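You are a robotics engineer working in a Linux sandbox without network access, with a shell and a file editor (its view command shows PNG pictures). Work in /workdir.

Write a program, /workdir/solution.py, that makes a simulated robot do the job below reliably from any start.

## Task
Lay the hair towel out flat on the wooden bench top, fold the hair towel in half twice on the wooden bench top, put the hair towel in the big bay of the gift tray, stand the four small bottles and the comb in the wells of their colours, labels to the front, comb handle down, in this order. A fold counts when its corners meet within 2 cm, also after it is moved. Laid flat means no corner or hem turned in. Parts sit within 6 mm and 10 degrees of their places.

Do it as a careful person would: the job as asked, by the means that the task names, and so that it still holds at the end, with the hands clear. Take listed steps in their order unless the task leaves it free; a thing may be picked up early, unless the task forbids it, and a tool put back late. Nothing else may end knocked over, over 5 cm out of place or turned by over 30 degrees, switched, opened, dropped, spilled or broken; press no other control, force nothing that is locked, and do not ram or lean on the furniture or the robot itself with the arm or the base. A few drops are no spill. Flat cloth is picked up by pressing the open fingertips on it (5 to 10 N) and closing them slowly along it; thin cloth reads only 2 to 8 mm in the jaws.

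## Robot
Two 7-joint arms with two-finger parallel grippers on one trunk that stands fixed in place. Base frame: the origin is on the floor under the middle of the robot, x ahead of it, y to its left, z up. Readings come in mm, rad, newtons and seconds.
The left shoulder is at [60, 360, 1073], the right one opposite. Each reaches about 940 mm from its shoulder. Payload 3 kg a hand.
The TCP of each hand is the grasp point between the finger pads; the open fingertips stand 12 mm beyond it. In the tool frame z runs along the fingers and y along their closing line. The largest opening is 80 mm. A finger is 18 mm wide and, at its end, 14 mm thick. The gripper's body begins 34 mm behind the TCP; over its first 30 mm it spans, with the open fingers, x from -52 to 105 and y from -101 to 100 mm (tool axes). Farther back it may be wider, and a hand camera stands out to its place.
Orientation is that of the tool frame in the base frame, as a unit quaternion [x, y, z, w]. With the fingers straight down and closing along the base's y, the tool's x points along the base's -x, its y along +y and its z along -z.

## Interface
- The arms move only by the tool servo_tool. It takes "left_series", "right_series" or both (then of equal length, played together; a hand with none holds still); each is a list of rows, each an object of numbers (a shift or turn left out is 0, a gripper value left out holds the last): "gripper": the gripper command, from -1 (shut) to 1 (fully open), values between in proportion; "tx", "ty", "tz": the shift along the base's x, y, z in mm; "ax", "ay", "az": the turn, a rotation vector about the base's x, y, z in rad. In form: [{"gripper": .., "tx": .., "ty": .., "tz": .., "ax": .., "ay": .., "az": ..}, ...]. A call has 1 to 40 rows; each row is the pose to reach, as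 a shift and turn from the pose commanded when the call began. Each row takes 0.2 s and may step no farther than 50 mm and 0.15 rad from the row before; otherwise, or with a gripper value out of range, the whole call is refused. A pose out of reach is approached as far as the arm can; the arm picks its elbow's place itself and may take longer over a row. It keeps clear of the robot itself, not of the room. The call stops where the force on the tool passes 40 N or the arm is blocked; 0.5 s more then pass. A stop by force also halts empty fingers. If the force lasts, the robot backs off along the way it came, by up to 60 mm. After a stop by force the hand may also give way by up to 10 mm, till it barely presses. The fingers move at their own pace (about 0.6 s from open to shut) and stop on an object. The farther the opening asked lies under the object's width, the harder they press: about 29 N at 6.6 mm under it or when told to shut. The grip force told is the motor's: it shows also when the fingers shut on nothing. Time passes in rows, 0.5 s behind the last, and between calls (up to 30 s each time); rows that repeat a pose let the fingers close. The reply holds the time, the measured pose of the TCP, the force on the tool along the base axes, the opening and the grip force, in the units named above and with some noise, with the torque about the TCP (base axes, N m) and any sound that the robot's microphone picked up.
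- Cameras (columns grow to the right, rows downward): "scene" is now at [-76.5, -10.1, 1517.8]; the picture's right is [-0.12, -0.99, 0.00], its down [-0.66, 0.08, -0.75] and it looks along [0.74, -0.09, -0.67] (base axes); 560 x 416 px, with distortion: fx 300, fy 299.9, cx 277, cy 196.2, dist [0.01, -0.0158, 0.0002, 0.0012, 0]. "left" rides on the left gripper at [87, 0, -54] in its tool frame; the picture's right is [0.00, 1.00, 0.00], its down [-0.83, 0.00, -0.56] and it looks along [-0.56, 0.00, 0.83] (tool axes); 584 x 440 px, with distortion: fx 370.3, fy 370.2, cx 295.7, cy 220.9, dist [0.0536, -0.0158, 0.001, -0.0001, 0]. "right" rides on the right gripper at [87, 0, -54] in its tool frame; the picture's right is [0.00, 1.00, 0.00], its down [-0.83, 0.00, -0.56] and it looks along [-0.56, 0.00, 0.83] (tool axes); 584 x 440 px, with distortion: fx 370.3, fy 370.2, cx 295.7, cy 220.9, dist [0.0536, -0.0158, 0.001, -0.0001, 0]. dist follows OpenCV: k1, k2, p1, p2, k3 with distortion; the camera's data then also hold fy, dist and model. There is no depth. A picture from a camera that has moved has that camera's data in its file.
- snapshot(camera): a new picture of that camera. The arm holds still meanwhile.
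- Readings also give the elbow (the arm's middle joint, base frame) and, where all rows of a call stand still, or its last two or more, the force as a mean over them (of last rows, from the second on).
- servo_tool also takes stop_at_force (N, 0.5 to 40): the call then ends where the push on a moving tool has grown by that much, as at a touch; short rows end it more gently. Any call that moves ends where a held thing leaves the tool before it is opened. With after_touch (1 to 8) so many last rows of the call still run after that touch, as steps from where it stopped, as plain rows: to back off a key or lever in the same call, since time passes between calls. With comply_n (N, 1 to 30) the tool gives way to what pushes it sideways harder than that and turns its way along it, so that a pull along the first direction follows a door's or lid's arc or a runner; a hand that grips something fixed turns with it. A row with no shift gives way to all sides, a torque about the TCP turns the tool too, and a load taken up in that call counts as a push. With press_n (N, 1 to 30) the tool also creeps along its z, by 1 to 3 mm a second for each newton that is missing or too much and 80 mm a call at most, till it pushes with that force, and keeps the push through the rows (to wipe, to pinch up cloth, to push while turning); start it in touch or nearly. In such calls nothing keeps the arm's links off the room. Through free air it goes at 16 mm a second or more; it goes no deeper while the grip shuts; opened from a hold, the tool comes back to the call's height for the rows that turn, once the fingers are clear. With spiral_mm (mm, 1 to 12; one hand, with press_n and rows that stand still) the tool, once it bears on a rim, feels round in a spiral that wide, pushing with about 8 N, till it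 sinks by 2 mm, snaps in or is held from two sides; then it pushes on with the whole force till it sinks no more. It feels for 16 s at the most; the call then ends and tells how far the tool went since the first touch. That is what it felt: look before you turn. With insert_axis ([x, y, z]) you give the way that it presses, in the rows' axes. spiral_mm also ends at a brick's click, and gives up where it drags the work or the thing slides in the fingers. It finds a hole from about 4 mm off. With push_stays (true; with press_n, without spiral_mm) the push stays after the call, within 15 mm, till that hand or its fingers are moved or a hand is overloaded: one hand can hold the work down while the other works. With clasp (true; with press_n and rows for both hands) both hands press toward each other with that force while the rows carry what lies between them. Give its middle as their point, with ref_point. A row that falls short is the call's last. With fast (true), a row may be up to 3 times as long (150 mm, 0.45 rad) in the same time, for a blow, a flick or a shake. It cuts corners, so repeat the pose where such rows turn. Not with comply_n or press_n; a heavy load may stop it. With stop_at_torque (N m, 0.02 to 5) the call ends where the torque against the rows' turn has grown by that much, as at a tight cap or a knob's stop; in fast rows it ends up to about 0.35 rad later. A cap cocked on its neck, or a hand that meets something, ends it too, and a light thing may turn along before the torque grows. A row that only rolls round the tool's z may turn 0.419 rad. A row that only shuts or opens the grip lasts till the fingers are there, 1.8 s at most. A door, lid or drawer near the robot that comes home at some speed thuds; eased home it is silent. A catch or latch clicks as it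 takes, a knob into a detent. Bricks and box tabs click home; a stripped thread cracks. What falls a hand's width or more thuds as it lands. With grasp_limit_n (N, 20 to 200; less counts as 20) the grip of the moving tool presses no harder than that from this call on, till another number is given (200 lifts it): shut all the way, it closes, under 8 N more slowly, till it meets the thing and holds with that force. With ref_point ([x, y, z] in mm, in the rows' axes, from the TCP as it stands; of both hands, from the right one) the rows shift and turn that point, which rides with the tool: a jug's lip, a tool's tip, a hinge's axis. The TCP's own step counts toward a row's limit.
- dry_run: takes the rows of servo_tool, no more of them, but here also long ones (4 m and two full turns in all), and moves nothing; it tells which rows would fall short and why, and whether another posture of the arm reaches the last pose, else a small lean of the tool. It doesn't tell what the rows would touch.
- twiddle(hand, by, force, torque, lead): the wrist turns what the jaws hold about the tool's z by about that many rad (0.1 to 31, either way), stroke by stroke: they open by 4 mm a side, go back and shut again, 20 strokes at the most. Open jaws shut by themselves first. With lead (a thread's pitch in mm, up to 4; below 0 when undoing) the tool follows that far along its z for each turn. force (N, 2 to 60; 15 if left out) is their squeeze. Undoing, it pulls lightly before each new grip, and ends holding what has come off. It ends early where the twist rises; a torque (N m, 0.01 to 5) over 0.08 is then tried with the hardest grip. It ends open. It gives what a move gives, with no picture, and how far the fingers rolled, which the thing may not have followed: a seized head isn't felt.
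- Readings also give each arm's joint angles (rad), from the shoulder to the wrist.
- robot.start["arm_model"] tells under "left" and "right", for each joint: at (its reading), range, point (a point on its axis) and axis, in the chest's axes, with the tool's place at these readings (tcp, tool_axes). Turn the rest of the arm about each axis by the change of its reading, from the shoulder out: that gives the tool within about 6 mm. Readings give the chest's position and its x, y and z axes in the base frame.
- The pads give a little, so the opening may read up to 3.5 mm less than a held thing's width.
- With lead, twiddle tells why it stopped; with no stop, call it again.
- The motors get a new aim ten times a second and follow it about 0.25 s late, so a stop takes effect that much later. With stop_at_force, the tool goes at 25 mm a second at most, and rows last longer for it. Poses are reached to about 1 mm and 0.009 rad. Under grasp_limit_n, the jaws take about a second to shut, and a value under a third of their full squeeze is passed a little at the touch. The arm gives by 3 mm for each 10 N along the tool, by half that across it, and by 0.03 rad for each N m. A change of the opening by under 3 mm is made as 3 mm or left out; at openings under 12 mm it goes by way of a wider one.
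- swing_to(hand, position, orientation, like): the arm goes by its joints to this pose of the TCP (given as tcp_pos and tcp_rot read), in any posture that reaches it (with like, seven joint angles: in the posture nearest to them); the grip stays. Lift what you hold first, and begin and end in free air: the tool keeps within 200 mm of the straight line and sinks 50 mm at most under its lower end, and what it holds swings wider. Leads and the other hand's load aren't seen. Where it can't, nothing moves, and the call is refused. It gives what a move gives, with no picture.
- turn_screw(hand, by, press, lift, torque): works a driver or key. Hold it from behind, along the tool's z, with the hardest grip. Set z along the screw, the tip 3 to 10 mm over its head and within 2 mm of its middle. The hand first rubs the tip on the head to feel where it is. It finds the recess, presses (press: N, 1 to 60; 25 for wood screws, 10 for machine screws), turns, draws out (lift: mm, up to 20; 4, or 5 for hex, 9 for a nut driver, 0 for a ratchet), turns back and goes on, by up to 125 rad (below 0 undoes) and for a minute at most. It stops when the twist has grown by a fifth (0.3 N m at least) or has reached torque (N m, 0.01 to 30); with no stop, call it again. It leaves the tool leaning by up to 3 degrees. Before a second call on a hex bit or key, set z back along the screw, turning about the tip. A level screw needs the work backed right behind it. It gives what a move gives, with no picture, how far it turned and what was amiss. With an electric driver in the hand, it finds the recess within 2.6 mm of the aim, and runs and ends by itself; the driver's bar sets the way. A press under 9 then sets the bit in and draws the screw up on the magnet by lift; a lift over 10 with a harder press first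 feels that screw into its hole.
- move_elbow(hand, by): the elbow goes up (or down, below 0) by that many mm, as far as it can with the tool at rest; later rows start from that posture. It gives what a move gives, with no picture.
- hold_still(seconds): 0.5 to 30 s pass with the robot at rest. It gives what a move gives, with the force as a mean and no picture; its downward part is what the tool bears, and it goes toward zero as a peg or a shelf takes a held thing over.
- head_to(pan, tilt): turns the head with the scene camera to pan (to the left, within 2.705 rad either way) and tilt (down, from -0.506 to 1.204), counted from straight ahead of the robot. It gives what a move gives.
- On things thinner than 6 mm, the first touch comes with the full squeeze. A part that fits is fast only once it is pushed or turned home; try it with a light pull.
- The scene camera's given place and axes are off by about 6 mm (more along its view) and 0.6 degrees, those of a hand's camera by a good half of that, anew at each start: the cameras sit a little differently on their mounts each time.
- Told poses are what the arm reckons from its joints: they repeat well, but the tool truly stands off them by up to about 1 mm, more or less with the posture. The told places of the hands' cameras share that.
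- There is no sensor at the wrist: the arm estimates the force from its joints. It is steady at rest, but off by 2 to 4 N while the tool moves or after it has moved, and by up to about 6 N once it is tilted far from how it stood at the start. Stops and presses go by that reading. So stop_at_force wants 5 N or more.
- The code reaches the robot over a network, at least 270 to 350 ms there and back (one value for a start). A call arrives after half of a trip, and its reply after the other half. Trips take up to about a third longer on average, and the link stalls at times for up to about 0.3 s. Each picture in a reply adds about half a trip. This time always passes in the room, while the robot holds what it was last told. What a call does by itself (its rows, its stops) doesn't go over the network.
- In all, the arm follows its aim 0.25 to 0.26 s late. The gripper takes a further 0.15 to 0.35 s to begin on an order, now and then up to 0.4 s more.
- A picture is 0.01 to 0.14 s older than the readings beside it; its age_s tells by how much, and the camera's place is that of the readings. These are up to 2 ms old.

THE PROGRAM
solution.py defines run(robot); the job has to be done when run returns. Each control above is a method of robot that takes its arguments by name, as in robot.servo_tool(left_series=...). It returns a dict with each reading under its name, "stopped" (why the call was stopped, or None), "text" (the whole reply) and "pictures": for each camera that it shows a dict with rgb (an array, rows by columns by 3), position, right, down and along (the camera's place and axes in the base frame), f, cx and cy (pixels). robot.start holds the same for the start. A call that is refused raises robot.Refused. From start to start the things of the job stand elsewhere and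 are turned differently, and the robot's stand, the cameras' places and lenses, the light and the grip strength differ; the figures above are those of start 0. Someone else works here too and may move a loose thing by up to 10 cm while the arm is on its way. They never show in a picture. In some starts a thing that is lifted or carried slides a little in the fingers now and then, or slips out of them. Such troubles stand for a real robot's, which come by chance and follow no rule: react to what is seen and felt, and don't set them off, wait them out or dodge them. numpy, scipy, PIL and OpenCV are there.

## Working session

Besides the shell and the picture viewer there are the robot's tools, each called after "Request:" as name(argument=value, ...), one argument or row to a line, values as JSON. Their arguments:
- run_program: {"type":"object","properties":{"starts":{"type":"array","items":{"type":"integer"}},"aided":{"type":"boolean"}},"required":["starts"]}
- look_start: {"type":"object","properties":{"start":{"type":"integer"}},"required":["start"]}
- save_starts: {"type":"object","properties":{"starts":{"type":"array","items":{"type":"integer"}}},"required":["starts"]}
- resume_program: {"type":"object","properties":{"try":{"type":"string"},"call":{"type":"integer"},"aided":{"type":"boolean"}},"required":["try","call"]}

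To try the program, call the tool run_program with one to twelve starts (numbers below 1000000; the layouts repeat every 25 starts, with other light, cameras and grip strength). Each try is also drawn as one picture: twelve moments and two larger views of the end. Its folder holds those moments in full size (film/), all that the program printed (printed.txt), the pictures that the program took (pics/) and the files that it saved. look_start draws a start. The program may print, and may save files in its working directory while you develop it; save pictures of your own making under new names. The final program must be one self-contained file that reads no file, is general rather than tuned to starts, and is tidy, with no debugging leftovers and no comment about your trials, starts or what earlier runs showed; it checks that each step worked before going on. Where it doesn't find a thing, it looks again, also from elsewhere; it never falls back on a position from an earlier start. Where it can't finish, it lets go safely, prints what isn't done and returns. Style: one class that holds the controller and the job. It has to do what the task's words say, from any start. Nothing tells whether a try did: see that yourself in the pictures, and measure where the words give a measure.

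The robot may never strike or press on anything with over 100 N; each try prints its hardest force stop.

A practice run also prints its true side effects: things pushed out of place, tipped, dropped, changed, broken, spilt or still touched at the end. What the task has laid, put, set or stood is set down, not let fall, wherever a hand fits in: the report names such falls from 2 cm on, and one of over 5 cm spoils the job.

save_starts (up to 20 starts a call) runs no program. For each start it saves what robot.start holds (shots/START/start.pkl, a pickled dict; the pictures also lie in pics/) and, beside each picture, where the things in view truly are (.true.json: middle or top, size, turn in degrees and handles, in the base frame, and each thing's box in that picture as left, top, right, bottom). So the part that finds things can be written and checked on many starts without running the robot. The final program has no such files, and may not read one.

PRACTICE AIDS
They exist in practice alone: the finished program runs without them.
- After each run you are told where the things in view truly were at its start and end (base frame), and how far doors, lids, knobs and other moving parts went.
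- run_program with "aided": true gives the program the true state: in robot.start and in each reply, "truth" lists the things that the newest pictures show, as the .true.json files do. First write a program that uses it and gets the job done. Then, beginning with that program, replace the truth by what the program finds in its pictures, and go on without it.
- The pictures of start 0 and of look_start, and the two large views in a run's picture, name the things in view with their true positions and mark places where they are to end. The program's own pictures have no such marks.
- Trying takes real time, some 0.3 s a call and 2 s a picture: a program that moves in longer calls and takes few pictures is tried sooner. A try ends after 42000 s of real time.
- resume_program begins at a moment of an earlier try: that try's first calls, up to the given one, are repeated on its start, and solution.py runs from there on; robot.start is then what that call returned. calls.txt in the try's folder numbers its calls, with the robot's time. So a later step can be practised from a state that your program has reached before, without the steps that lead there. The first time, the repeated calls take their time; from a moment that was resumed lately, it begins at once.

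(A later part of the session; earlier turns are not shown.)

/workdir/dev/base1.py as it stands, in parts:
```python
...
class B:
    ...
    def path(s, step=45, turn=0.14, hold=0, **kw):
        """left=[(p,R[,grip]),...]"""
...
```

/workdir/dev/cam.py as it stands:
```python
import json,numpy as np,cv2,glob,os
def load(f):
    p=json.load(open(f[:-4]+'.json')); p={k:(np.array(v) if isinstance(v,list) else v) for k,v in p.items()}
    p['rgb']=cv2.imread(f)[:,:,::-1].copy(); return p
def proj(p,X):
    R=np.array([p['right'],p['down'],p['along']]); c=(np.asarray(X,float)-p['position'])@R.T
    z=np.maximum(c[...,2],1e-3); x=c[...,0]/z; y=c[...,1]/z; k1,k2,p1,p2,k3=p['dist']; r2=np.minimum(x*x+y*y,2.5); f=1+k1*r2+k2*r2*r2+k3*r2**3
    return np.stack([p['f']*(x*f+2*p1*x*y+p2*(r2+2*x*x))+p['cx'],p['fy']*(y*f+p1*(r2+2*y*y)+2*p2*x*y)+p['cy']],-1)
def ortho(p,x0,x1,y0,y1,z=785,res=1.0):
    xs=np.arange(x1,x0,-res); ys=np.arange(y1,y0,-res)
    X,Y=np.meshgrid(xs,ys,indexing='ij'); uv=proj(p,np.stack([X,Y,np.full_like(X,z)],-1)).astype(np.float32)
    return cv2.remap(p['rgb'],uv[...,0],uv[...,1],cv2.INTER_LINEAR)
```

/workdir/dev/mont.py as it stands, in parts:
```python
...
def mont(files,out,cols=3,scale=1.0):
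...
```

Request:
run_program(
  starts=[0,1,3,13,5,6],
  aided=true,
)

```text
start 0: the program ran to its end; ended at 40 s after 16 calls; force stops 0; side effects: hair towel is still touched; picture: runs/009_start0/film.png
truly, at the start (base frame, mm): hair towel middle [697.0, -17.0, 808.0], its own corners [[811.0, -5.0, 783.0], [679.0, -41.0, 783.0], [643.0, 95.0, 783.0], [702.0, -101.0, 783.0]], 21% lying open; wooden bench top top [770.0, -250.0, 780.0], turned -90.0 degrees; big bay of the gift tray top [667.0, -340.0, 784.0], turned -90.0 degrees; mini shampoo middle [574.0, -681.0, 833.0], turned 14.0 degrees; mini conditioner middle [628.0, -595.0, 841.0], turned -105.0 degrees; hair oil middle [719.0, -581.0, 821.0], turned 129.0 degrees; hair serum middle [568.0, -615.0, 833.0], turned -90.0 degrees; comb middle [568.0, -559.0, 855.0], turned -90.0 degrees
truly, at the end (base frame, mm): hair towel middle [626.0, 206.0, 797.0], its own corners [[536.0, 47.0, 785.0], [550.0, 305.0, 787.0], [814.0, 285.0, 786.0], [609.0, 254.0, 783.0]], 37% lying open; wooden bench top top [770.0, -250.0, 780.0], turned -90.0 degrees; big bay of the gift tray top [667.0, -340.0, 784.0], turned -90.0 degrees; mini shampoo middle [574.0, -681.0, 833.0], turned 14.0 degrees; mini conditioner middle [628.0, -595.0, 841.0], turned -105.0 degrees; hair oil middle [719.0, -581.0, 821.0], turned 129.0 degrees; hair serum middle [568.0, -615.0, 833.0], turned -90.0 degrees; comb middle [568.0, -559.0, 855.0], turned -90.0 degrees; sponge middle [850.0, 420.0, 796.0]; lab beaker middle [995.0, 125.0, 827.0], turned -180.0 degrees; measuring jug middle [1045.0, 390.0, 852.0], turned -90.0 degrees; kitchen scale tare button middle [1094.0, 130.0, 799.0], slid to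 -0.0 (shut 0.0, open 2.0); shampoo bottle middle [719.0, 300.0, 444.0], turned 0.0 degrees; flip lid middle [719.0, 192.0, 445.0], turned to 0.0 degrees (shut 0.0, open 165.0); kitchen scale middle [1180.0, 185.0, 789.0], turned -90.0 degrees
truly, parts that move: flip lid turns from 0 (shut) to 165 (open) degrees: 0 at the start, 0 to 0 on the way, 0 at the end; kitchen scale tare button slides from 0 (shut) to 2 (open) mm: -0 at the start, -0 to -0 on the way, -0 at the end
start 0
mv {'l': [603, 125, 1001], 'r': [450, -299, 1100]}   t 3.1 w 80.1 80.1 wall 2
mv {'l': [666, 72, 801]}   t 5.7 w 50.1 80.1 wall 5
close [([666.1, 72.4, 795.8], 2.0, 29.1)]  t 8.7 wall 13
 ([[811, -5, 783], [679, -40, 783], [644, 104, 784], [702, -100, 783]], 0.21, 865.0) w 2.0 80.1 g 29.1 0.0 F [-0.9, 0.6, 7.2] [-1.2, -0.1, 0.4]
mv {'l': [666, 72, 807]}   t 10.2 w 2.0 80.1 wall 17
 ([[811, -5, 783], [679, -40, 783], [644, 104, 787], [702, -100, 783]], 0.21, 865.0) w 2.0 80.1 g 29.0 0.0 F [-0.1, -0.6, -1.4] [-1.0, -0.2, 0.4]
mv {'l': [620, -20, 1401]}   t 15.6 w 2.0 80.1 wall 31
 ([[692, -86, 934], [585, -54, 1117], [619, 17, 1378], [650, -1, 1060]], 0.14, 1404.0) w 2.0 80.1 g 28.7 0.0 F [0.7, 0.4, -0.1] [-1.3, 1.0, -1.1]
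mv {'r': [581, -155, 964]}   t 19.3 w 2.0 80.1 wall 39
 ([[687, -100, 935], [590, -44, 1115], [617, 17, 1379], [665, -3, 1061]], 0.14, 1404.0) w 2.0 80.1 g 29.0 0.0 F [0.8, 1.3, 0.0] [-2.8, -0.5, -0.1]
mv {'r': [690, -98, 962]}   t 23.0 w 2.0 0.0 wall 48
 ([[730, -59, 937], [589, -73, 1118], [621, 17, 1375], [630, -4, 1060]], 0.14, 1404.0) w 2.0 0.0 g 28.8 22.6 F [0.3, 0.5, -1.1] [-1.3, -1.6, -1.2]
mv {'l': [580, 249, 1120], 'r': [580, -185, 1120]}   t 29.2 w 2.0 0.0 wall 63
 ([[535, 47, 785], [534, 292, 830], [606, 283, 1105], [609, 251, 783]], 0.23, 1117.0) w 2.0 0.0 g 28.8 22.7 F [-0.5, -1.8, -0.5] [-1.1, 0.9, -1.2]
mv {'l': [800, 251, 815], 'r': [800, -185, 816]}   t 34.5 w 2.0 0.0 wall 80
 ([[536, 47, 785], [550, 305, 787], [814, 285, 785], [609, 254, 783]], 0.37, 839.0) w 2.0 0.0 g 28.3 22.8 F [-1.0, 0.3, -1.2] [-2.8, -1.2, -1.5]
mv {'r': [800, -184, 895]}   t 36.7 w 2.0 80.1 wall 87
mv {'r': [530, -77, 1123]}   t 39.3 w 2.0 80.1 wall 95
 ([[536, 47, 785], [550, 305, 787], [814, 285, 786], [609, 254, 783]], 0.37, 839.0) w 2.0 80.1 g 29.1 0.0 F [0.0, -1.1, -1.0] [-0.3, 0.0, -0.1]

start 1: the program ran to its end; ended at 41 s after 16 calls; force stops 0; side effects: hair towel is still touched; picture: runs/009_start1/film.png
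truly, at the start (base frame, mm): hair towel middle [718.0, 123.0, 809.0], its own corners [[807.0, 200.0, 783.0], [705.0, 99.0, 784.0], [594.0, 165.0, 783.0], [751.0, 54.0, 784.0]], 20% lying open; wooden bench top top [770.0, -150.0, 780.0], turned -90.0 degrees; big bay of the gift tray top [667.0, -240.0, 784.0], turned -90.0 degrees; mini shampoo middle [754.0, -407.0, 833.0], turned 34.0 degrees; mini conditioner middle [628.0, -495.0, 841.0], turned -105.0 degrees; hair oil middle [564.0, -625.0, 821.0], turned 27.0 degrees; hair serum middle [568.0, -515.0, 833.0], turned -90.0 degrees; comb middle [568.0, -459.0, 855.0], turned -90.0 degrees; kit board middle [600.0, -455.0, 795.0], turned -90.0 degrees; gift tray middle [705.0, -240.0, 798.0], turned -90.0 degrees
truly, at the end (base frame, mm): hair towel middle [750.0, 128.0, 787.0], its own corners [[832.0, -122.0, 806.0], [585.0, 198.0, 784.0], [788.0, 379.0, 784.0], [611.0, 37.0, 788.0]], 60% lying open; wooden bench top top [770.0, -150.0, 780.0], turned -90.0 degrees; big bay of the gift tray top [667.0, -240.0, 784.0], turned -90.0 degrees; sponge middle [850.0, 520.0, 796.0]; lab beaker middle [995.0, 225.0, 827.0], turned -180.0 degrees; measuring jug middle [1045.0, 490.0, 852.0], turned -90.0 degrees; kitchen scale tare button middle [1094.0, 230.0, 799.0], slid to -0.0 (shut 0.0, open 2.0); shampoo bottle middle [719.0, 400.0, 444.0], turned 0.0 degrees; kitchen scale middle [1180.0, 285.0, 789.0], turned -90.0 degrees
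truly, parts that move: kitchen scale tare button slides from 0 (shut) to 2 (open) mm: -0 at the start, -0 to -0 on the way, -0 at the end; flip lid turns from 0 (shut) to 165 (open) degrees: 0 at the start, 0 to 0 on the way, 0 at the end; flip lid turns from 0 (shut) to 165 (open) degrees: 0 at the start, 0 to 0 on the way, 0 at the end
start 1
mv {'l': [554, 195, 1000], 'r': [449, -300, 1100]}   t 1.9 w 79.9 79.9 wall 1
mv {'l': [617, 141, 801]}   t 4.5 w 50.0 79.9 wall 4
close [([617.3, 142.3, 795.9], 3.7, 36.4)]  t 8.5 wall 18
 ([[807, 200, 783], [705, 99, 785], [590, 168, 784], [748, 56, 784]], 0.18, 871.0) w 3.7 79.9 g 36.4 0.1 F [0.2, 0.8, 7.2] [-0.7, -0.1, 0.5]
mv {'l': [616, 142, 808]}   t 10.0 w 3.7 79.9 wall 23
 ([[807, 200, 783], [705, 99, 784], [585, 158, 786], [750, 56, 783]], 0.19, 873.0) w 3.7 79.9 g 36.8 0.0 F [-0.8, -0.5, -0.4] [-0.6, -0.2, 0.5]
mv {'l': [620, 80, 1401]}   t 15.3 w 3.7 79.9 wall 42
 ([[635, 11, 960], [624, -26, 1172], [600, 89, 1362], [642, 148, 1069]], 0.1, 1412.0) w 3.7 79.9 g 37.5 0.0 F [-1.6, -0.4, -0.9] [-0.3, 0.5, 0.3]
mv {'r': [533, -69, 989]}   t 20.0 w 3.7 79.9 wall 54
 ([[637, 13, 960], [637, -27, 1173], [600, 89, 1362], [664, 141, 1067]], 0.1, 1412.0) w 3.7 79.9 g 36.8 0.0 F [-0.7, 0.6, -1.0] [1.8, -0.2, 0.7]
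mv {'r': [640, 15, 988]}   t 24.7 w 3.7 3.0 wall 67
 ([[622, 3, 962], [635, -28, 1173], [600, 89, 1362], [643, 147, 1068]], 0.1, 1412.0) w 3.7 3.0 g 37.1 36.7 F [-0.8, -0.6, -0.8] [1.5, -0.7, 1.2]
mv {'l': [580, 350, 1120], 'r': [580, -85, 1121]}   t 29.9 w 3.3 3.0 wall 86
 ([[552, -102, 1129], [559, 201, 896], [575, 374, 1081], [594, 39, 906]], 0.18, 1145.0) w 3.3 3.0 g 36.2 37.6 F [-1.3, -0.9, 0.6] [0.6, 1.4, 0.9]
mv {'l': [800, 350, 816], 'r': [799, -84, 815]}   t 35.3 w 3.3 3.0 wall 102
 ([[773, -104, 822], [585, 198, 784], [789, 379, 786], [611, 37, 788]], 0.57, 840.0) w 3.3 3.0 g 37.3 37.3 F [-0.3, -0.4, 0.8] [-1.6, 1.1, 0.7]
mv {'r': [800, -85, 894]}   t 37.5 w 3.3 79.9 wall 107
mv {'r': [532, 22, 1125]}   t 40.2 w 3.3 79.9 wall 114
 ([[832, -122, 806], [585, 198, 784], [788, 379, 785], [611, 37, 788]], 0.6, 820.0) w 3.3 79.9 g 36.9 0.0 F [-0.1, -1.5, 0.0] [-0.4, -0.2, -1.2]

start 3: the program ran to its end; ended at 45 s after 16 calls; force stops 0; side effects: hair towel is still touched; picture: runs/009_start3/film.png
truly, at the start (base frame, mm): hair towel middle [704.0, 199.0, 810.0], its own corners [[799.0, 265.0, 783.0], [688.0, 172.0, 784.0], [593.0, 249.0, 783.0], [826.0, 199.0, 788.0]], 19% lying open; wooden bench top top [770.0, -50.0, 780.0], turned -90.0 degrees; big bay of the gift tray top [667.0, -140.0, 784.0], turned -90.0 degrees; mini shampoo middle [725.0, -377.0, 833.0], turned 123.0 degrees; mini conditioner middle [628.0, -395.0, 841.0], turned -105.0 degrees; hair oil middle [562.0, -492.0, 821.0], turned -17.0 degrees; hair serum middle [568.0, -415.0, 833.0], turned -90.0 degrees; comb middle [568.0, -359.0, 855.0], turned -90.0 degrees; kit board middle [600.0, -355.0, 795.0], turned -90.0 degrees; gift tray middle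 [705.0, -140.0, 798.0], turned -90.0 degrees
truly, at the end (base frame, mm): hair towel middle [758.0, 228.0, 788.0], its own corners [[834.0, -23.0, 807.0], [587.0, 301.0, 787.0], [809.0, 485.0, 803.0], [634.0, 136.0, 788.0]], 58% lying open; wooden bench top top [770.0, -50.0, 780.0], turned -90.0 degrees; sponge middle [850.0, 620.0, 796.0]; lab beaker middle [995.0, 325.0, 827.0], turned 180.0 degrees; measuring jug middle [1045.0, 590.0, 852.0], turned -90.0 degrees; kitchen scale tare button middle [1094.0, 330.0, 799.0], slid to -0.0 (shut 0.0, open 2.0); shampoo bottle middle [719.0, 499.0, 444.0], turned 0.0 degrees; flip lid middle [719.0, 392.0, 445.0], turned to 0.0 degrees (shut 0.0, open 165.0); kitchen scale middle [1180.0, 385.0, 789.0], turned -90.0 degrees
truly, parts that move: flip lid turns from 0 (shut) to 165 (open) degrees: 0 at the start, 0 to 0 on the way, 0 at the end; kitchen scale tare button slides from 0 (shut) to 2 (open) mm: -0 at the start, -0 to -0 on the way, -0 at the end; flip lid turns from 0 (shut) to 165 (open) degrees: 0 at the start, 0 to 0 on the way, 0 at the end; flip lid turns from 0 (shut) to 165 (open) degrees: 0 at the start, 0 to 0 on the way, 0 at the end; flip lid turns from 0 (shut) to 165 (open) degrees: 0 at the start, 0 to 0 on the way, 0 at the end; flip lid turns from 0 (shut) to 165 (open) degrees: 0 at the start, 0 to 0 on the way, 0 at the end
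start 3
mv {'l': [553, 279, 1000], 'r': [450, -300, 1100]}   t 1.5 w 79.9 79.9 wall 1
mv {'l': [616, 226, 802]}   t 3.9 w 50.0 79.9 wall 3
close [([615.7, 226.1, 795.3], 7.9, 14.0)]  t 12.2 wall 27
 ([[799, 265, 783], [688, 172, 784], [597, 256, 790], [826, 199, 788]], 0.18, 868.0) w 7.9 79.9 g 14.0 0.0 F [-1.7, 0.0, 7.0] [0.5, -2.4, 1.1]
mv {'l': [615, 226, 808]}   t 13.6 w 7.6 79.9 wall 31
 ([[799, 265, 783], [688, 172, 784], [596, 256, 801], [826, 199, 788]], 0.18, 868.0) w 7.6 79.9 g 12.4 0.1 F [-0.1, 0.7, 0.1] [-0.2, -1.7, 1.5]
mv {'l': [619, 180, 1400]}   t 18.9 w 6.3 79.9 wall 47
 ([[590, 118, 951], [559, 180, 1150], [603, 210, 1386], [630, 243, 1070]], 0.1, 1412.0) w 6.3 79.9 g 7.2 0.1 F [0.6, 2.3, -1.1] [2.2, -1.1, -0.2]
mv {'r': [497, 28, 980]}   t 23.8 w 6.3 79.9 wall 60
 ([[603, 114, 950], [560, 172, 1149], [603, 210, 1387], [628, 244, 1071]], 0.11, 1413.0) w 6.3 79.9 g 7.8 0.2 F [0.6, 0.7, -0.2] [1.1, 0.1, 0.2]
mv {'r': [606, 117, 978]}   t 28.8 w 6.3 4.1 wall 74
 ([[587, 101, 952], [561, 175, 1149], [603, 210, 1387], [623, 243, 1071]], 0.1, 1413.0) w 6.3 4.1 g 8.2 35.3 F [-0.3, 1.0, 0.8] [0.6, 2.1, -0.5]
mv {'l': [580, 450, 1120], 'r': [579, 15, 1120]}   t 33.9 w 6.1 4.1 wall 95
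 ([[556, -8, 1131], [584, 300, 888], [589, 484, 1108], [588, 142, 920]], 0.18, 1144.0) w 6.1 4.1 g 7.5 35.8 F [1.2, 0.0, -0.2] [1.4, -0.9, -0.6]
mv {'l': [800, 450, 815], 'r': [800, 15, 815]}   t 39.3 w 6.1 4.1 wall 117
 ([[774, -8, 816], [587, 301, 787], [809, 484, 803], [634, 135, 788]], 0.54, 839.0) w 6.1 4.1 g 7.4 36.1 F [-0.7, 0.3, 0.2] [1.1, 0.5, 1.5]
mv {'r': [800, 15, 895]}   t 41.3 w 6.1 79.7 wall 125
mv {'r': [531, 123, 1124]}   t 44.1 w 6.1 79.7 wall 135
 ([[834, -23, 807], [587, 301, 787], [809, 485, 803], [634, 136, 788]], 0.58, 824.0) w 6.1 79.7 g 7.2 0.1 F [-0.6, 1.0, -0.7] [0.8, -1.8, 1.1]

start 13: the program ran to its end; ended at 50 s after 16 calls; force stops 0; side effects: hair towel is still touched; picture: runs/009_start13/film.png
truly, at the start (base frame, mm): hair towel middle [658.0, 52.0, 803.0], its own corners [[772.0, 98.0, 783.0], [638.0, 38.0, 785.0], [567.0, 146.0, 784.0], [727.0, -64.0, 784.0]], 24% lying open; wooden bench top top [770.0, -150.0, 780.0], turned -90.0 degrees; big bay of the gift tray top [667.0, -240.0, 784.0], turned -90.0 degrees; mini shampoo middle [763.0, -448.0, 833.0], turned -107.0 degrees; mini conditioner middle [628.0, -495.0, 841.0], turned -105.0 degrees; hair oil middle [604.0, -593.0, 821.0], turned -2.0 degrees; hair serum middle [568.0, -515.0, 833.0], turned -90.0 degrees; comb middle [568.0, -459.0, 855.0], turned -90.0 degrees; kit board middle [600.0, -455.0, 795.0], turned -90.0 degrees; gift tray middle [705.0, -240.0, 798.0], turned -90.0 degrees
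truly, at the end (base frame, mm): hair towel middle [619.0, 307.0, 799.0], its own corners [[617.0, 295.0, 783.0], [573.0, 384.0, 783.0], [803.0, 386.0, 803.0], [565.0, 310.0, 788.0]], 30% lying open; wooden bench top top [770.0, -150.0, 780.0], turned -90.0 degrees; big bay of the gift tray top [667.0, -240.0, 784.0], turned -90.0 degrees; mini shampoo middle [763.0, -448.0, 833.0], turned -107.0 degrees; sponge middle [850.0, 520.0, 796.0]; lab beaker middle [995.0, 225.0, 827.0], turned -180.0 degrees; measuring jug middle [1045.0, 490.0, 852.0], turned -90.0 degrees; kitchen scale tare button middle [1094.0, 230.0, 799.0], slid to -0.0 (shut 0.0, open 2.0); shampoo bottle middle [719.0, 400.0, 444.0], turned 0.0 degrees; kitchen scale middle [1180.0, 285.0, 789.0], turned -90.0 degrees
truly, parts that move: kitchen scale tare button slides from 0 (shut) to 2 (open) mm: -0 at the start, -0 to -0 on the way, -0 at the end; flip lid turns from 0 (shut) to 165 (open) degrees: 0 at the start, 0 to 0 on the way, 0 at the end; flip lid turns from 0 (shut) to 165 (open) degrees: 0 at the start, 0 to 0 on the way, 0 at the end
start 13
mv {'l': [527, 176, 1000], 'r': [450, -300, 1100]}   t 1.7 w 80.0 80.0 wall 1
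mv {'l': [589, 123, 801]}   t 4.2 w 50.0 80.0 wall 3
close [([589.7, 121.9, 795.3], 6.4, 5.0)]  t 16.0 wall 36
 ([[772, 98, 783], [638, 39, 785], [567, 149, 794], [727, -64, 783]], 0.24, 849.0) w 6.4 80.0 g 5.0 0.1 F [-1.7, -0.1, 7.0] [-0.3, -0.3, 0.0]
mv {'l': [589, 123, 806]} [(5, 0)]  t 18.0 w 3.1 80.0 wall 42
 ([[772, 98, 783], [638, 39, 785], [562, 148, 798], [727, -64, 783]], 0.23, 849.0) w 3.1 80.0 g 40.6 0.0 F [-0.3, 0.0, -1.6] [-0.2, 0.0, -0.3]
mv {'l': [620, 80, 1400]}   t 23.4 w 3.0 80.0 wall 58
 ([[669, 47, 963], [613, 47, 1144], [599, 104, 1380], [608, 113, 1083]], 0.11, 1421.0) w 3.0 80.0 g 39.9 0.1 F [-0.2, -1.1, -2.4] [0.2, 0.6, -0.7]
mv {'r': [567, -34, 992]}   t 28.2 w 3.0 80.0 wall 72
 ([[682, 32, 965], [615, 48, 1143], [599, 104, 1379], [605, 115, 1084]], 0.12, 1420.0) w 3.0 80.0 g 40.5 0.0 F [-0.6, 0.9, -1.8] [1.6, -1.5, 0.4]
mv {'r': [685, 34, 994]}   t 32.5 w 3.0 0.0 wall 85
 ([[715, 51, 970], [627, 54, 1143], [598, 103, 1379], [553, 66, 1085]], 0.1, 1420.0) w 3.0 0.0 g 40.2 30.8 F [-1.4, 0.8, -2.4] [0.5, 0.2, -0.7]
mv {'l': [579, 350, 1120], 'r': [580, -85, 1121]}   t 37.7 w 2.9 0.0 wall 102
 ([[615, 296, 783], [596, 373, 857], [578, 387, 1107], [564, 314, 791]], 0.12, 1137.0) w 2.9 0.0 g 39.9 30.5 F [1.1, 0.6, -1.6] [-0.5, -0.7, -1.3]
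mv {'l': [800, 349, 815], 'r': [800, -85, 814]}   t 43.8 w 2.9 0.0 wall 121
 ([[617, 295, 783], [573, 384, 783], [803, 385, 803], [565, 310, 788]], 0.31, 833.0) w 2.9 0.0 g 39.8 31.4 F [-0.5, 0.5, -1.4] [0.4, -1.0, -0.1]
mv {'r': [801, -85, 894]}   t 46.6 w 2.9 79.8 wall 128
mv {'r': [531, 23, 1124]}   t 49.3 w 2.9 79.8 wall 135
 ([[617, 295, 783], [573, 384, 783], [803, 386, 803], [565, 310, 788]], 0.3, 833.0) w 2.9 79.8 g 40.2 0.1 F [0.2, 2.1, -2.2] [-0.7, -0.9, -1.4]

start 5: the program ran to its end; ended at 46 s after 16 calls; force stops 0; side effects: hair towel is still touched; picture: runs/009_start5/film.png
truly, at the start (base frame, mm): hair towel middle [743.0, 124.0, 808.0], its own corners [[822.0, 197.0, 783.0], [724.0, 89.0, 783.0], [623.0, 180.0, 783.0], [870.0, 157.0, 785.0]], 20% lying open; wooden bench top top [770.0, -150.0, 780.0], turned -90.0 degrees; big bay of the gift tray top [667.0, -240.0, 784.0], turned -90.0 degrees; mini shampoo middle [661.0, -626.0, 833.0], turned -119.0 degrees; mini conditioner middle [628.0, -495.0, 841.0], turned -105.0 degrees; hair oil middle [742.0, -487.0, 821.0], turned 82.0 degrees; hair serum middle [568.0, -515.0, 833.0], turned -90.0 degrees; comb middle [568.0, -459.0, 855.0], turned -90.0 degrees; kit board middle [600.0, -455.0, 795.0], turned -90.0 degrees; gift tray middle [705.0, -240.0, 798.0], turned -90.0 degrees
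truly, at the end (base frame, mm): hair towel middle [762.0, 128.0, 788.0], its own corners [[824.0, -128.0, 793.0], [601.0, 201.0, 790.0], [798.0, 384.0, 800.0], [642.0, 59.0, 784.0]], 57% lying open; wooden bench top top [770.0, -150.0, 780.0], turned -90.0 degrees; big bay of the gift tray top [667.0, -240.0, 784.0], turned -90.0 degrees; sponge middle [850.0, 520.0, 796.0]; lab beaker middle [995.0, 225.0, 827.0], turned -180.0 degrees; measuring jug middle [1045.0, 490.0, 852.0], turned -90.0 degrees; kitchen scale tare button middle [1094.0, 230.0, 799.0], slid to -0.0 (shut 0.0, open 2.0); shampoo bottle middle [719.0, 400.0, 444.0], turned 0.0 degrees; flip lid middle [719.0, 292.0, 445.0], turned to 0.0 degrees (shut 0.0, open 165.0); kitchen scale middle [1180.0, 285.0, 789.0], turned -90.0 degrees
truly, parts that move: flip lid turns from 0 (shut) to 165 (open) degrees: 0 at the start, 0 to 0 on the way, 0 at the end; kitchen scale tare button slides from 0 (shut) to 2 (open) mm: -0 at the start, -0 to -0 on the way, -0 at the end; flip lid turns from 0 (shut) to 165 (open) degrees: 0 at the start, 0 to 0 on the way, 0 at the end; flip lid turns from 0 (shut) to 165 (open) degrees: 0 at the start, 0 to 0 on the way, 0 at the end; flip lid turns from 0 (shut) to 165 (open) degrees: 0 at the start, 0 to 0 on the way, 0 at the end
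start 5
mv {'l': [584, 210, 1000], 'r': [450, -300, 1101]}   t 2.3 w 80.0 80.0 wall 1
mv {'l': [645, 157, 800]}   t 4.8 w 50.0 80.0 wall 4
close [([645.5, 156.3, 795.5], 8.4, 6.7)]  t 12.8 wall 23
 ([[822, 197, 783], [724, 89, 783], [619, 179, 785], [870, 156, 783]], 0.19, 866.0) w 8.4 80.0 g 6.7 0.1 F [-1.7, -1.5, 6.9] [1.1, 1.1, -0.3]
mv {'l': [645, 158, 806]}   t 14.3 w 8.4 80.0 wall 27
 ([[822, 197, 783], [724, 89, 783], [618, 180, 797], [870, 157, 783]], 0.18, 864.0) w 8.4 80.0 g 6.6 0.0 F [-0.1, -0.5, 0.1] [1.4, 0.7, 0.2]
mv {'l': [620, 80, 1400]}   t 19.6 w 7.8 80.0 wall 40
 ([[645, 28, 939], [652, -31, 1161], [599, 100, 1378], [582, 137, 1081]], 0.1, 1410.0) w 7.8 80.0 g 6.3 0.0 F [-0.5, 0.4, -0.7] [1.8, 0.6, -0.4]
mv {'r': [543, -52, 969]}   t 24.4 w 7.8 80.0 wall 51
 ([[651, 36, 938], [650, -29, 1160], [599, 101, 1378], [581, 137, 1081]], 0.1, 1410.0) w 7.8 80.0 g 5.6 0.1 F [-1.4, -1.4, -0.7] [1.7, -1.7, -1.7]
mv {'r': [654, 38, 967]}   t 29.6 w 7.8 4.4 wall 66
 ([[646, 18, 942], [646, -33, 1161], [599, 101, 1378], [584, 129, 1079]], 0.1, 1410.0) w 7.8 4.4 g 6.0 21.8 F [-0.6, -0.7, -1.2] [2.6, -1.3, -2.2]
mv {'l': [580, 350, 1120], 'r': [580, -85, 1120]}   t 34.9 w 7.6 4.4 wall 87
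 ([[563, -112, 1124], [613, 200, 896], [578, 384, 1106], [589, 57, 916]], 0.24, 1144.0) w 7.6 4.4 g 5.8 22.6 F [-0.3, 0.0, -1.0] [0.8, 1.5, -0.9]
mv {'l': [800, 349, 814], 'r': [800, -85, 814]}   t 40.5 w 7.6 4.4 wall 111
 ([[784, -112, 816], [601, 200, 790], [798, 384, 800], [642, 59, 784]], 0.55, 838.0) w 7.6 4.4 g 5.9 22.4 F [-0.8, -0.3, -0.3] [2.2, 0.2, 0.5]
mv {'r': [800, -85, 894]}   t 43.0 w 7.6 79.6 wall 119
mv {'r': [531, 23, 1125]}   t 45.6 w 7.6 79.6 wall 126
 ([[824, -128, 793], [601, 201, 790], [798, 384, 800], [642, 59, 784]], 0.57, 820.0) w 7.6 79.6 g 5.8 0.0 F [0.6, -1.5, -0.1] [1.2, 0.0, -2.3]

start 6: the program ran to its end; ended at 40 s after 16 calls; force stops 0; side effects: hair towel is still touched; picture: runs/009_start6/film.png
truly, at the start (base frame, mm): hair towel middle [662.0, 118.0, 810.0], its own corners [[776.0, 137.0, 783.0], [636.0, 98.0, 783.0], [599.0, 229.0, 783.0], [671.0, 43.0, 785.0]], 20% lying open; wooden bench top top [770.0, -150.0, 780.0], turned -90.0 degrees; big bay of the gift tray top [667.0, -240.0, 784.0], turned -90.0 degrees; mini shampoo middle [692.0, -577.0, 833.0], turned 156.0 degrees; mini conditioner middle [628.0, -495.0, 841.0], turned -105.0 degrees; hair oil middle [636.0, -614.0, 821.0], turned 7.0 degrees; hair serum middle [568.0, -515.0, 833.0], turned -90.0 degrees; comb middle [568.0, -459.0, 855.0], turned -90.0 degrees; kit board middle [600.0, -455.0, 795.0], turned -90.0 degrees; gift tray middle [705.0, -240.0, 798.0], turned -90.0 degrees
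truly, at the end (base frame, mm): hair towel middle [726.0, 131.0, 787.0], its own corners [[800.0, -117.0, 783.0], [549.0, 211.0, 791.0], [790.0, 380.0, 788.0], [614.0, 31.0, 783.0]], 61% lying open; wooden bench top top [770.0, -150.0, 780.0], turned -90.0 degrees; big bay of the gift tray top [667.0, -240.0, 784.0], turned -90.0 degrees; sponge middle [850.0, 520.0, 796.0]; lab beaker middle [995.0, 225.0, 827.0], turned 180.0 degrees; measuring jug middle [1045.0, 490.0, 852.0], turned -90.0 degrees; kitchen scale tare button middle [1094.0, 230.0, 799.0], slid to -0.0 (shut 0.0, open 2.0); shampoo bottle middle [719.0, 399.0, 444.0], turned 0.0 degrees; kitchen scale middle [1180.0, 285.0, 789.0], turned -90.0 degrees
truly, parts that move: kitchen scale tare button slides from 0 (shut) to 2 (open) mm: -0 at the start, -0 to -0 on the way, -0 at the end; flip lid turns from 0 (shut) to 165 (open) degrees: 0 at the start, 0 to 0 on the way, 0 at the end; flip lid turns from 0 (shut) to 165 (open) degrees: 0 at the start, 0 to 0 on the way, 0 at the end
start 6
mv {'l': [559, 260, 1000], 'r': [449, -300, 1099]}   t 2.4 w 79.9 79.9 wall 1
mv {'l': [621, 205, 802]}   t 5.0 w 50.0 79.9 wall 4
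close [([621.8, 205.4, 796.0], 2.4, 35.5)]  t 8.3 wall 13
 ([[776, 137, 783], [636, 98, 783], [604, 231, 783], [670, 43, 785]], 0.2, 870.0) w 2.4 79.9 g 35.5 0.0 F [-0.6, 0.5, 7.1] [0.2, -1.1, -0.5]
mv {'l': [621, 206, 808]}   t 9.7 w 2.4 79.9 wall 17
 ([[776, 137, 783], [636, 98, 783], [604, 230, 789], [672, 43, 783]], 0.2, 869.0) w 2.4 79.9 g 35.9 0.1 F [1.5, 0.7, 0.2] [0.1, -1.5, -0.2]
mv {'l': [620, 80, 1400]}   t 15.3 w 2.4 79.9 wall 32
 ([[677, -8, 938], [597, 69, 1116], [618, 107, 1367], [526, 54, 1070]], 0.11, 1409.0) w 2.4 79.9 g 36.1 0.0 F [0.6, 0.6, -3.3] [0.8, 0.6, -0.6]
mv {'r': [575, -88, 968]}   t 20.0 w 2.4 79.9 wall 43
 ([[678, -4, 937], [597, 71, 1116], [617, 107, 1367], [529, 48, 1069]], 0.11, 1409.0) w 2.4 79.9 g 36.2 0.1 F [-0.1, -0.4, -1.6] [-3.3, -3.6, -0.1]
mv {'r': [681, -1, 965]}   t 23.8 w 2.4 2.4 wall 53
 ([[708, 24, 937], [595, 55, 1117], [616, 106, 1366], [536, 12, 1070]], 0.11, 1409.0) w 2.4 2.4 g 35.8 35.8 F [-0.4, 0.2, -0.9] [-4.5, -3.1, -0.3]
mv {'l': [581, 350, 1121], 'r': [580, -86, 1120]}   t 29.1 w 2.4 2.4 wall 68
 ([[587, -107, 1086], [587, 217, 847], [591, 379, 1091], [509, 36, 945]], 0.25, 1132.0) w 2.4 2.4 g 35.8 35.8 F [-0.2, -0.8, -1.8] [0.4, -1.2, 0.1]
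mv {'l': [800, 350, 815], 'r': [801, -84, 815]}   t 34.6 w 2.4 2.4 wall 86
 ([[808, -104, 783], [549, 211, 791], [790, 380, 788], [614, 31, 783]], 0.6, 827.0) w 2.4 2.4 g 36.4 36.8 F [0.0, -0.1, 2.4] [-2.1, -2.2, -0.2]
mv {'r': [800, -85, 895]}   t 36.9 w 2.4 79.6 wall 93
mv {'r': [531, 23, 1124]}   t 39.6 w 2.4 79.6 wall 100
 ([[800, -117, 783], [549, 211, 791], [790, 380, 788], [614, 31, 783]], 0.61, 820.0) w 2.4 79.6 g 35.8 0.0 F [-0.4, 0.6, -0.1] [1.1, -0.9, -0.1]
```

```bash
cd /workdir; python3 - <<'E'
import sys; sys.path.insert(0,'dev')
from cam import *; from mont import mont
ims=[]
for s,y0 in ((1,-150),(3,-50),(5,-150),(6,-150)):
    f=sorted(glob.glob(f'runs/009_start{s}/pics/*right.png'))[-1]
    ims.append(ortho(load(f),480,900,y0,y0+640,res=1.3)[:,:,::-1].copy())
for s in (0,13,1,6):
    fs=sorted(glob.glob(f'runs/009_start{s}/pics/*right.png'))
    ims+= [cv2.resize(cv2.imread(f),None,fx=0.73,fy=0.73) for f in fs[1:3]]
mont(ims,'/tmp/a.png',4)
E
```

```text
(no output)
```

View /tmp/a.png

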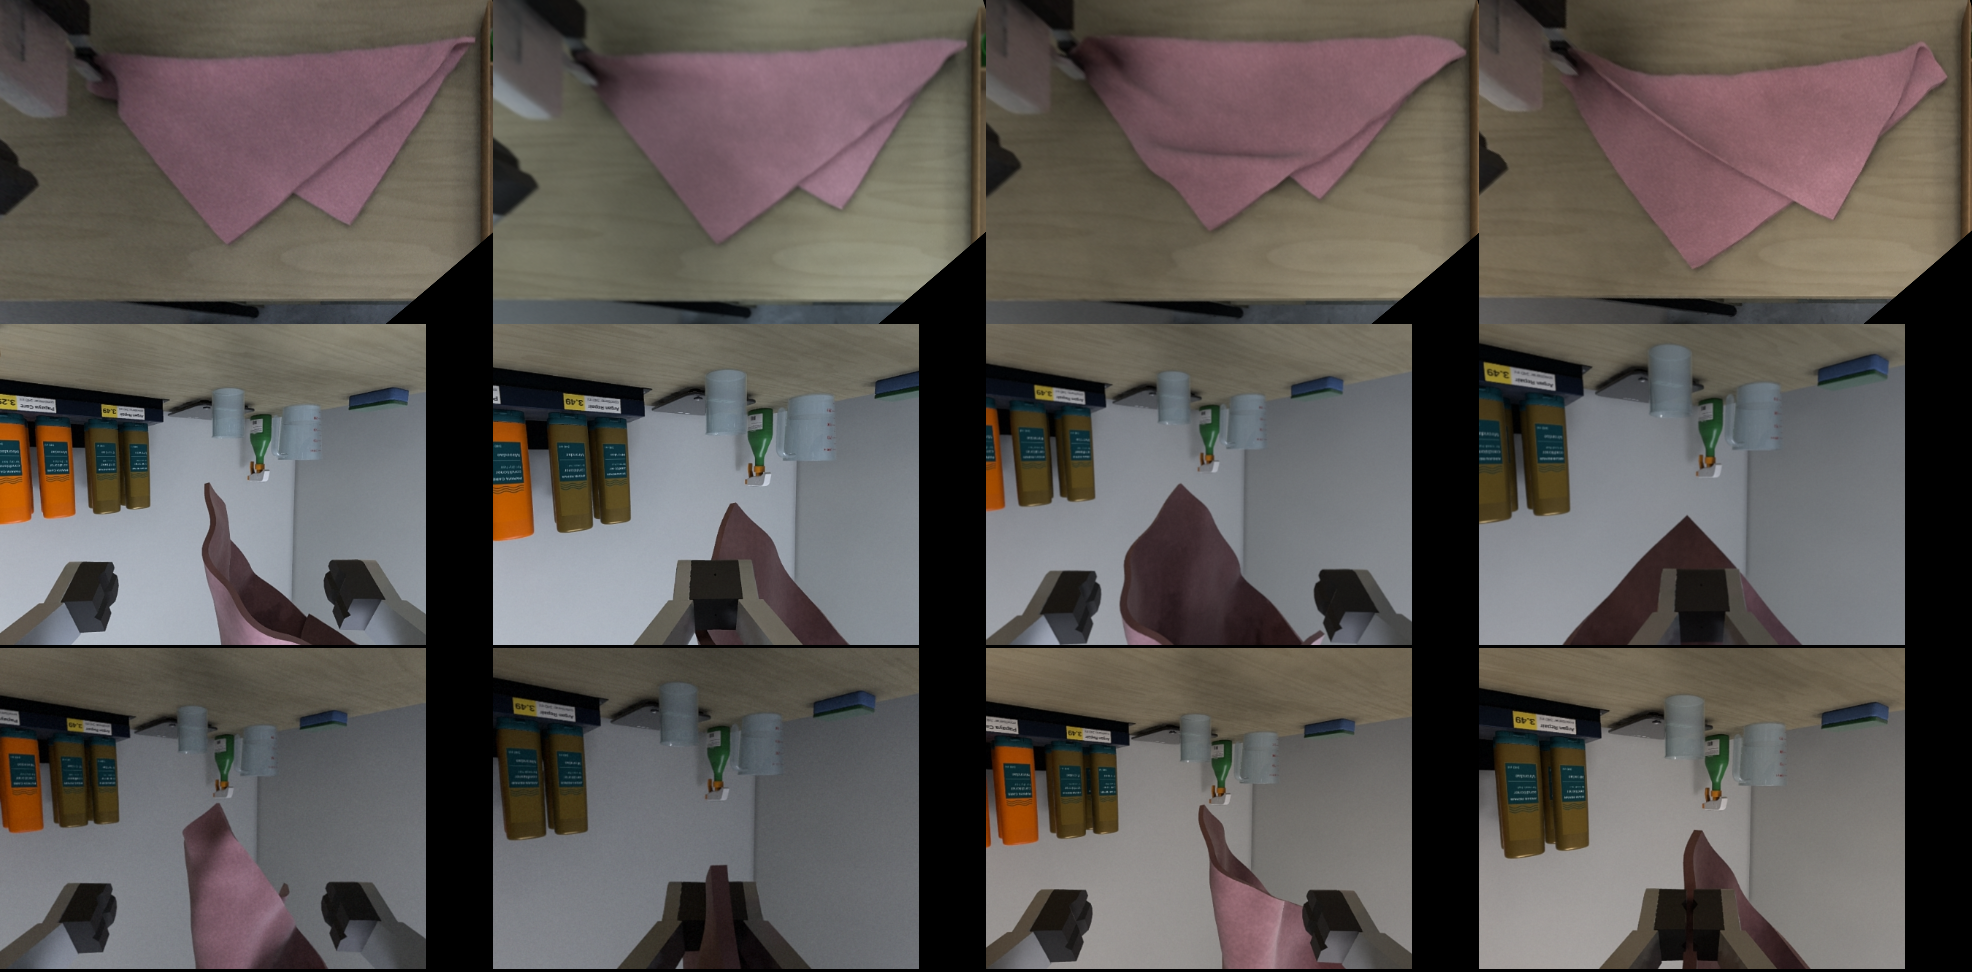

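```bash
cd /workdir; python3 - <<'E'
import sys; sys.path.insert(0,'dev')
from cam import *; from mont import mont
import pickle
P=np.zeros((700,900,3),np.uint8)+255
def add(rgb):
    im=cv2.GaussianBlur(rgb.astype(np.float32),(0,0),1.0)+4
    L=np.log(im); a=L[...,0]-L[...,1]; b=L[...,2]-L[...,1]
    m=im.sum(-1)>60
    x=np.clip(350+a[m]*400,0,899).astype(int); y=np.clip(300-b[m]*400,0,699).astype(int)
    P[y[::7],x[::7]]=np.clip(im[m][::7,::-1]*1.3,0,255)
for s in range(27):
    d=pickle.load(open(f'shots/{s}/start.pkl','rb'))
    t=[t for t in json.load(open(f'shots/{s}/pics/000_left.true.json'))['things']+json.load(open(f'shots/{s}/pics/000_scene.true.json'))['things'] if t['name']=='hair towel'][0]
    out=[]
    for c in ('left','scene'):
        p=d['pictures'][c]; add(p['rgb'])
        im=cv2.GaussianBlur(p['rgb'].astype(np.float32),(0,0),1.5)+4; L=np.log(im)
        for X in (np.array(t['own_corners'][2])+[35,-35,5], np.array(t['own_corners'][2])+[-20,50,0]):
            u,v=proj(p,X).astype(int); u=np.clip(u,0,im.shape[1]-1); v=np.clip(v,0,im.shape[0]-1)
            out.append('%5.2f %5.2f %3d |'%(L[v,u,0]-L[v,u,1],L[v,u,2]-L[v,u,1],im[v,u,1]))
    if s%2==0: print(s,*out)
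for f in glob.glob('runs/009*/pics/*right.png'): add(load(f)['rgb'])
for k in np.arange(-0.8,1.3,0.2):
    cv2.line(P,(int(350+k*400),0),(int(350+k*400),699),(0,0,0) if abs(k)<.01 else (200,200,200)); cv2.line(P,(0,int(300-k*400)),(899,int(300-k*400)),(0,0,0) if abs(k)<.01 else (200,200,200))
cv2.imwrite('/tmp/a.png',P)
E
```

```text
0  0.23  0.08  96 |  0.04 -0.14  99 |  0.19  0.09 101 | -0.01 -0.10 108 |
2  0.25  0.11 114 |  0.03 -0.15 108 |  0.29  0.11  94 |  0.05 -0.15  90 |
4  0.26  0.14 129 |  0.03 -0.10 126 |  0.29  0.14 110 |  0.04 -0.12 112 |
6  0.31  0.07 104 |  0.06 -0.20 105 |  0.28  0.02  80 |  0.06 -0.21  89 |
8  0.26  0.14  94 |  0.00 -0.13 103 | -0.04  0.12  64 |  0.03 -0.12 104 |
10  0.04 -0.18  68 |  0.04 -0.19 112 |  0.31  0.07  95 |  0.08 -0.19 100 |
12  0.27  0.10  73 |  0.04 -0.14  87 |  0.28  0.12  77 |  0.02 -0.13  94 |
14  0.21  0.13 150 | -0.01 -0.12 138 |  0.25  0.14 104 |  0.00 -0.12 115 |
16  0.27  0.07  81 |  0.02 -0.19  88 |  0.27  0.07  81 |  0.04 -0.18  92 |
18  0.32  0.13  80 |  0.07 -0.15  93 |  0.15 -0.04  70 |  0.05 -0.12  80 |
20  0.26  0.12  87 |  0.02 -0.15  86 |  0.35  0.05  75 |  0.11 -0.22  83 |
22  0.24  0.10 121 |  0.01 -0.16 117 |  0.29  0.08  93 |  0.04 -0.18  97 |
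24  0.24  0.13 111 |  0.02 -0.13 118 |  0.27  0.10 106 |  0.03 -0.17 113 |
26  0.23  0.16 107 | -0.03 -0.10 118 |  0.26  0.15 105 |  0.00 -0.12 116 |
```

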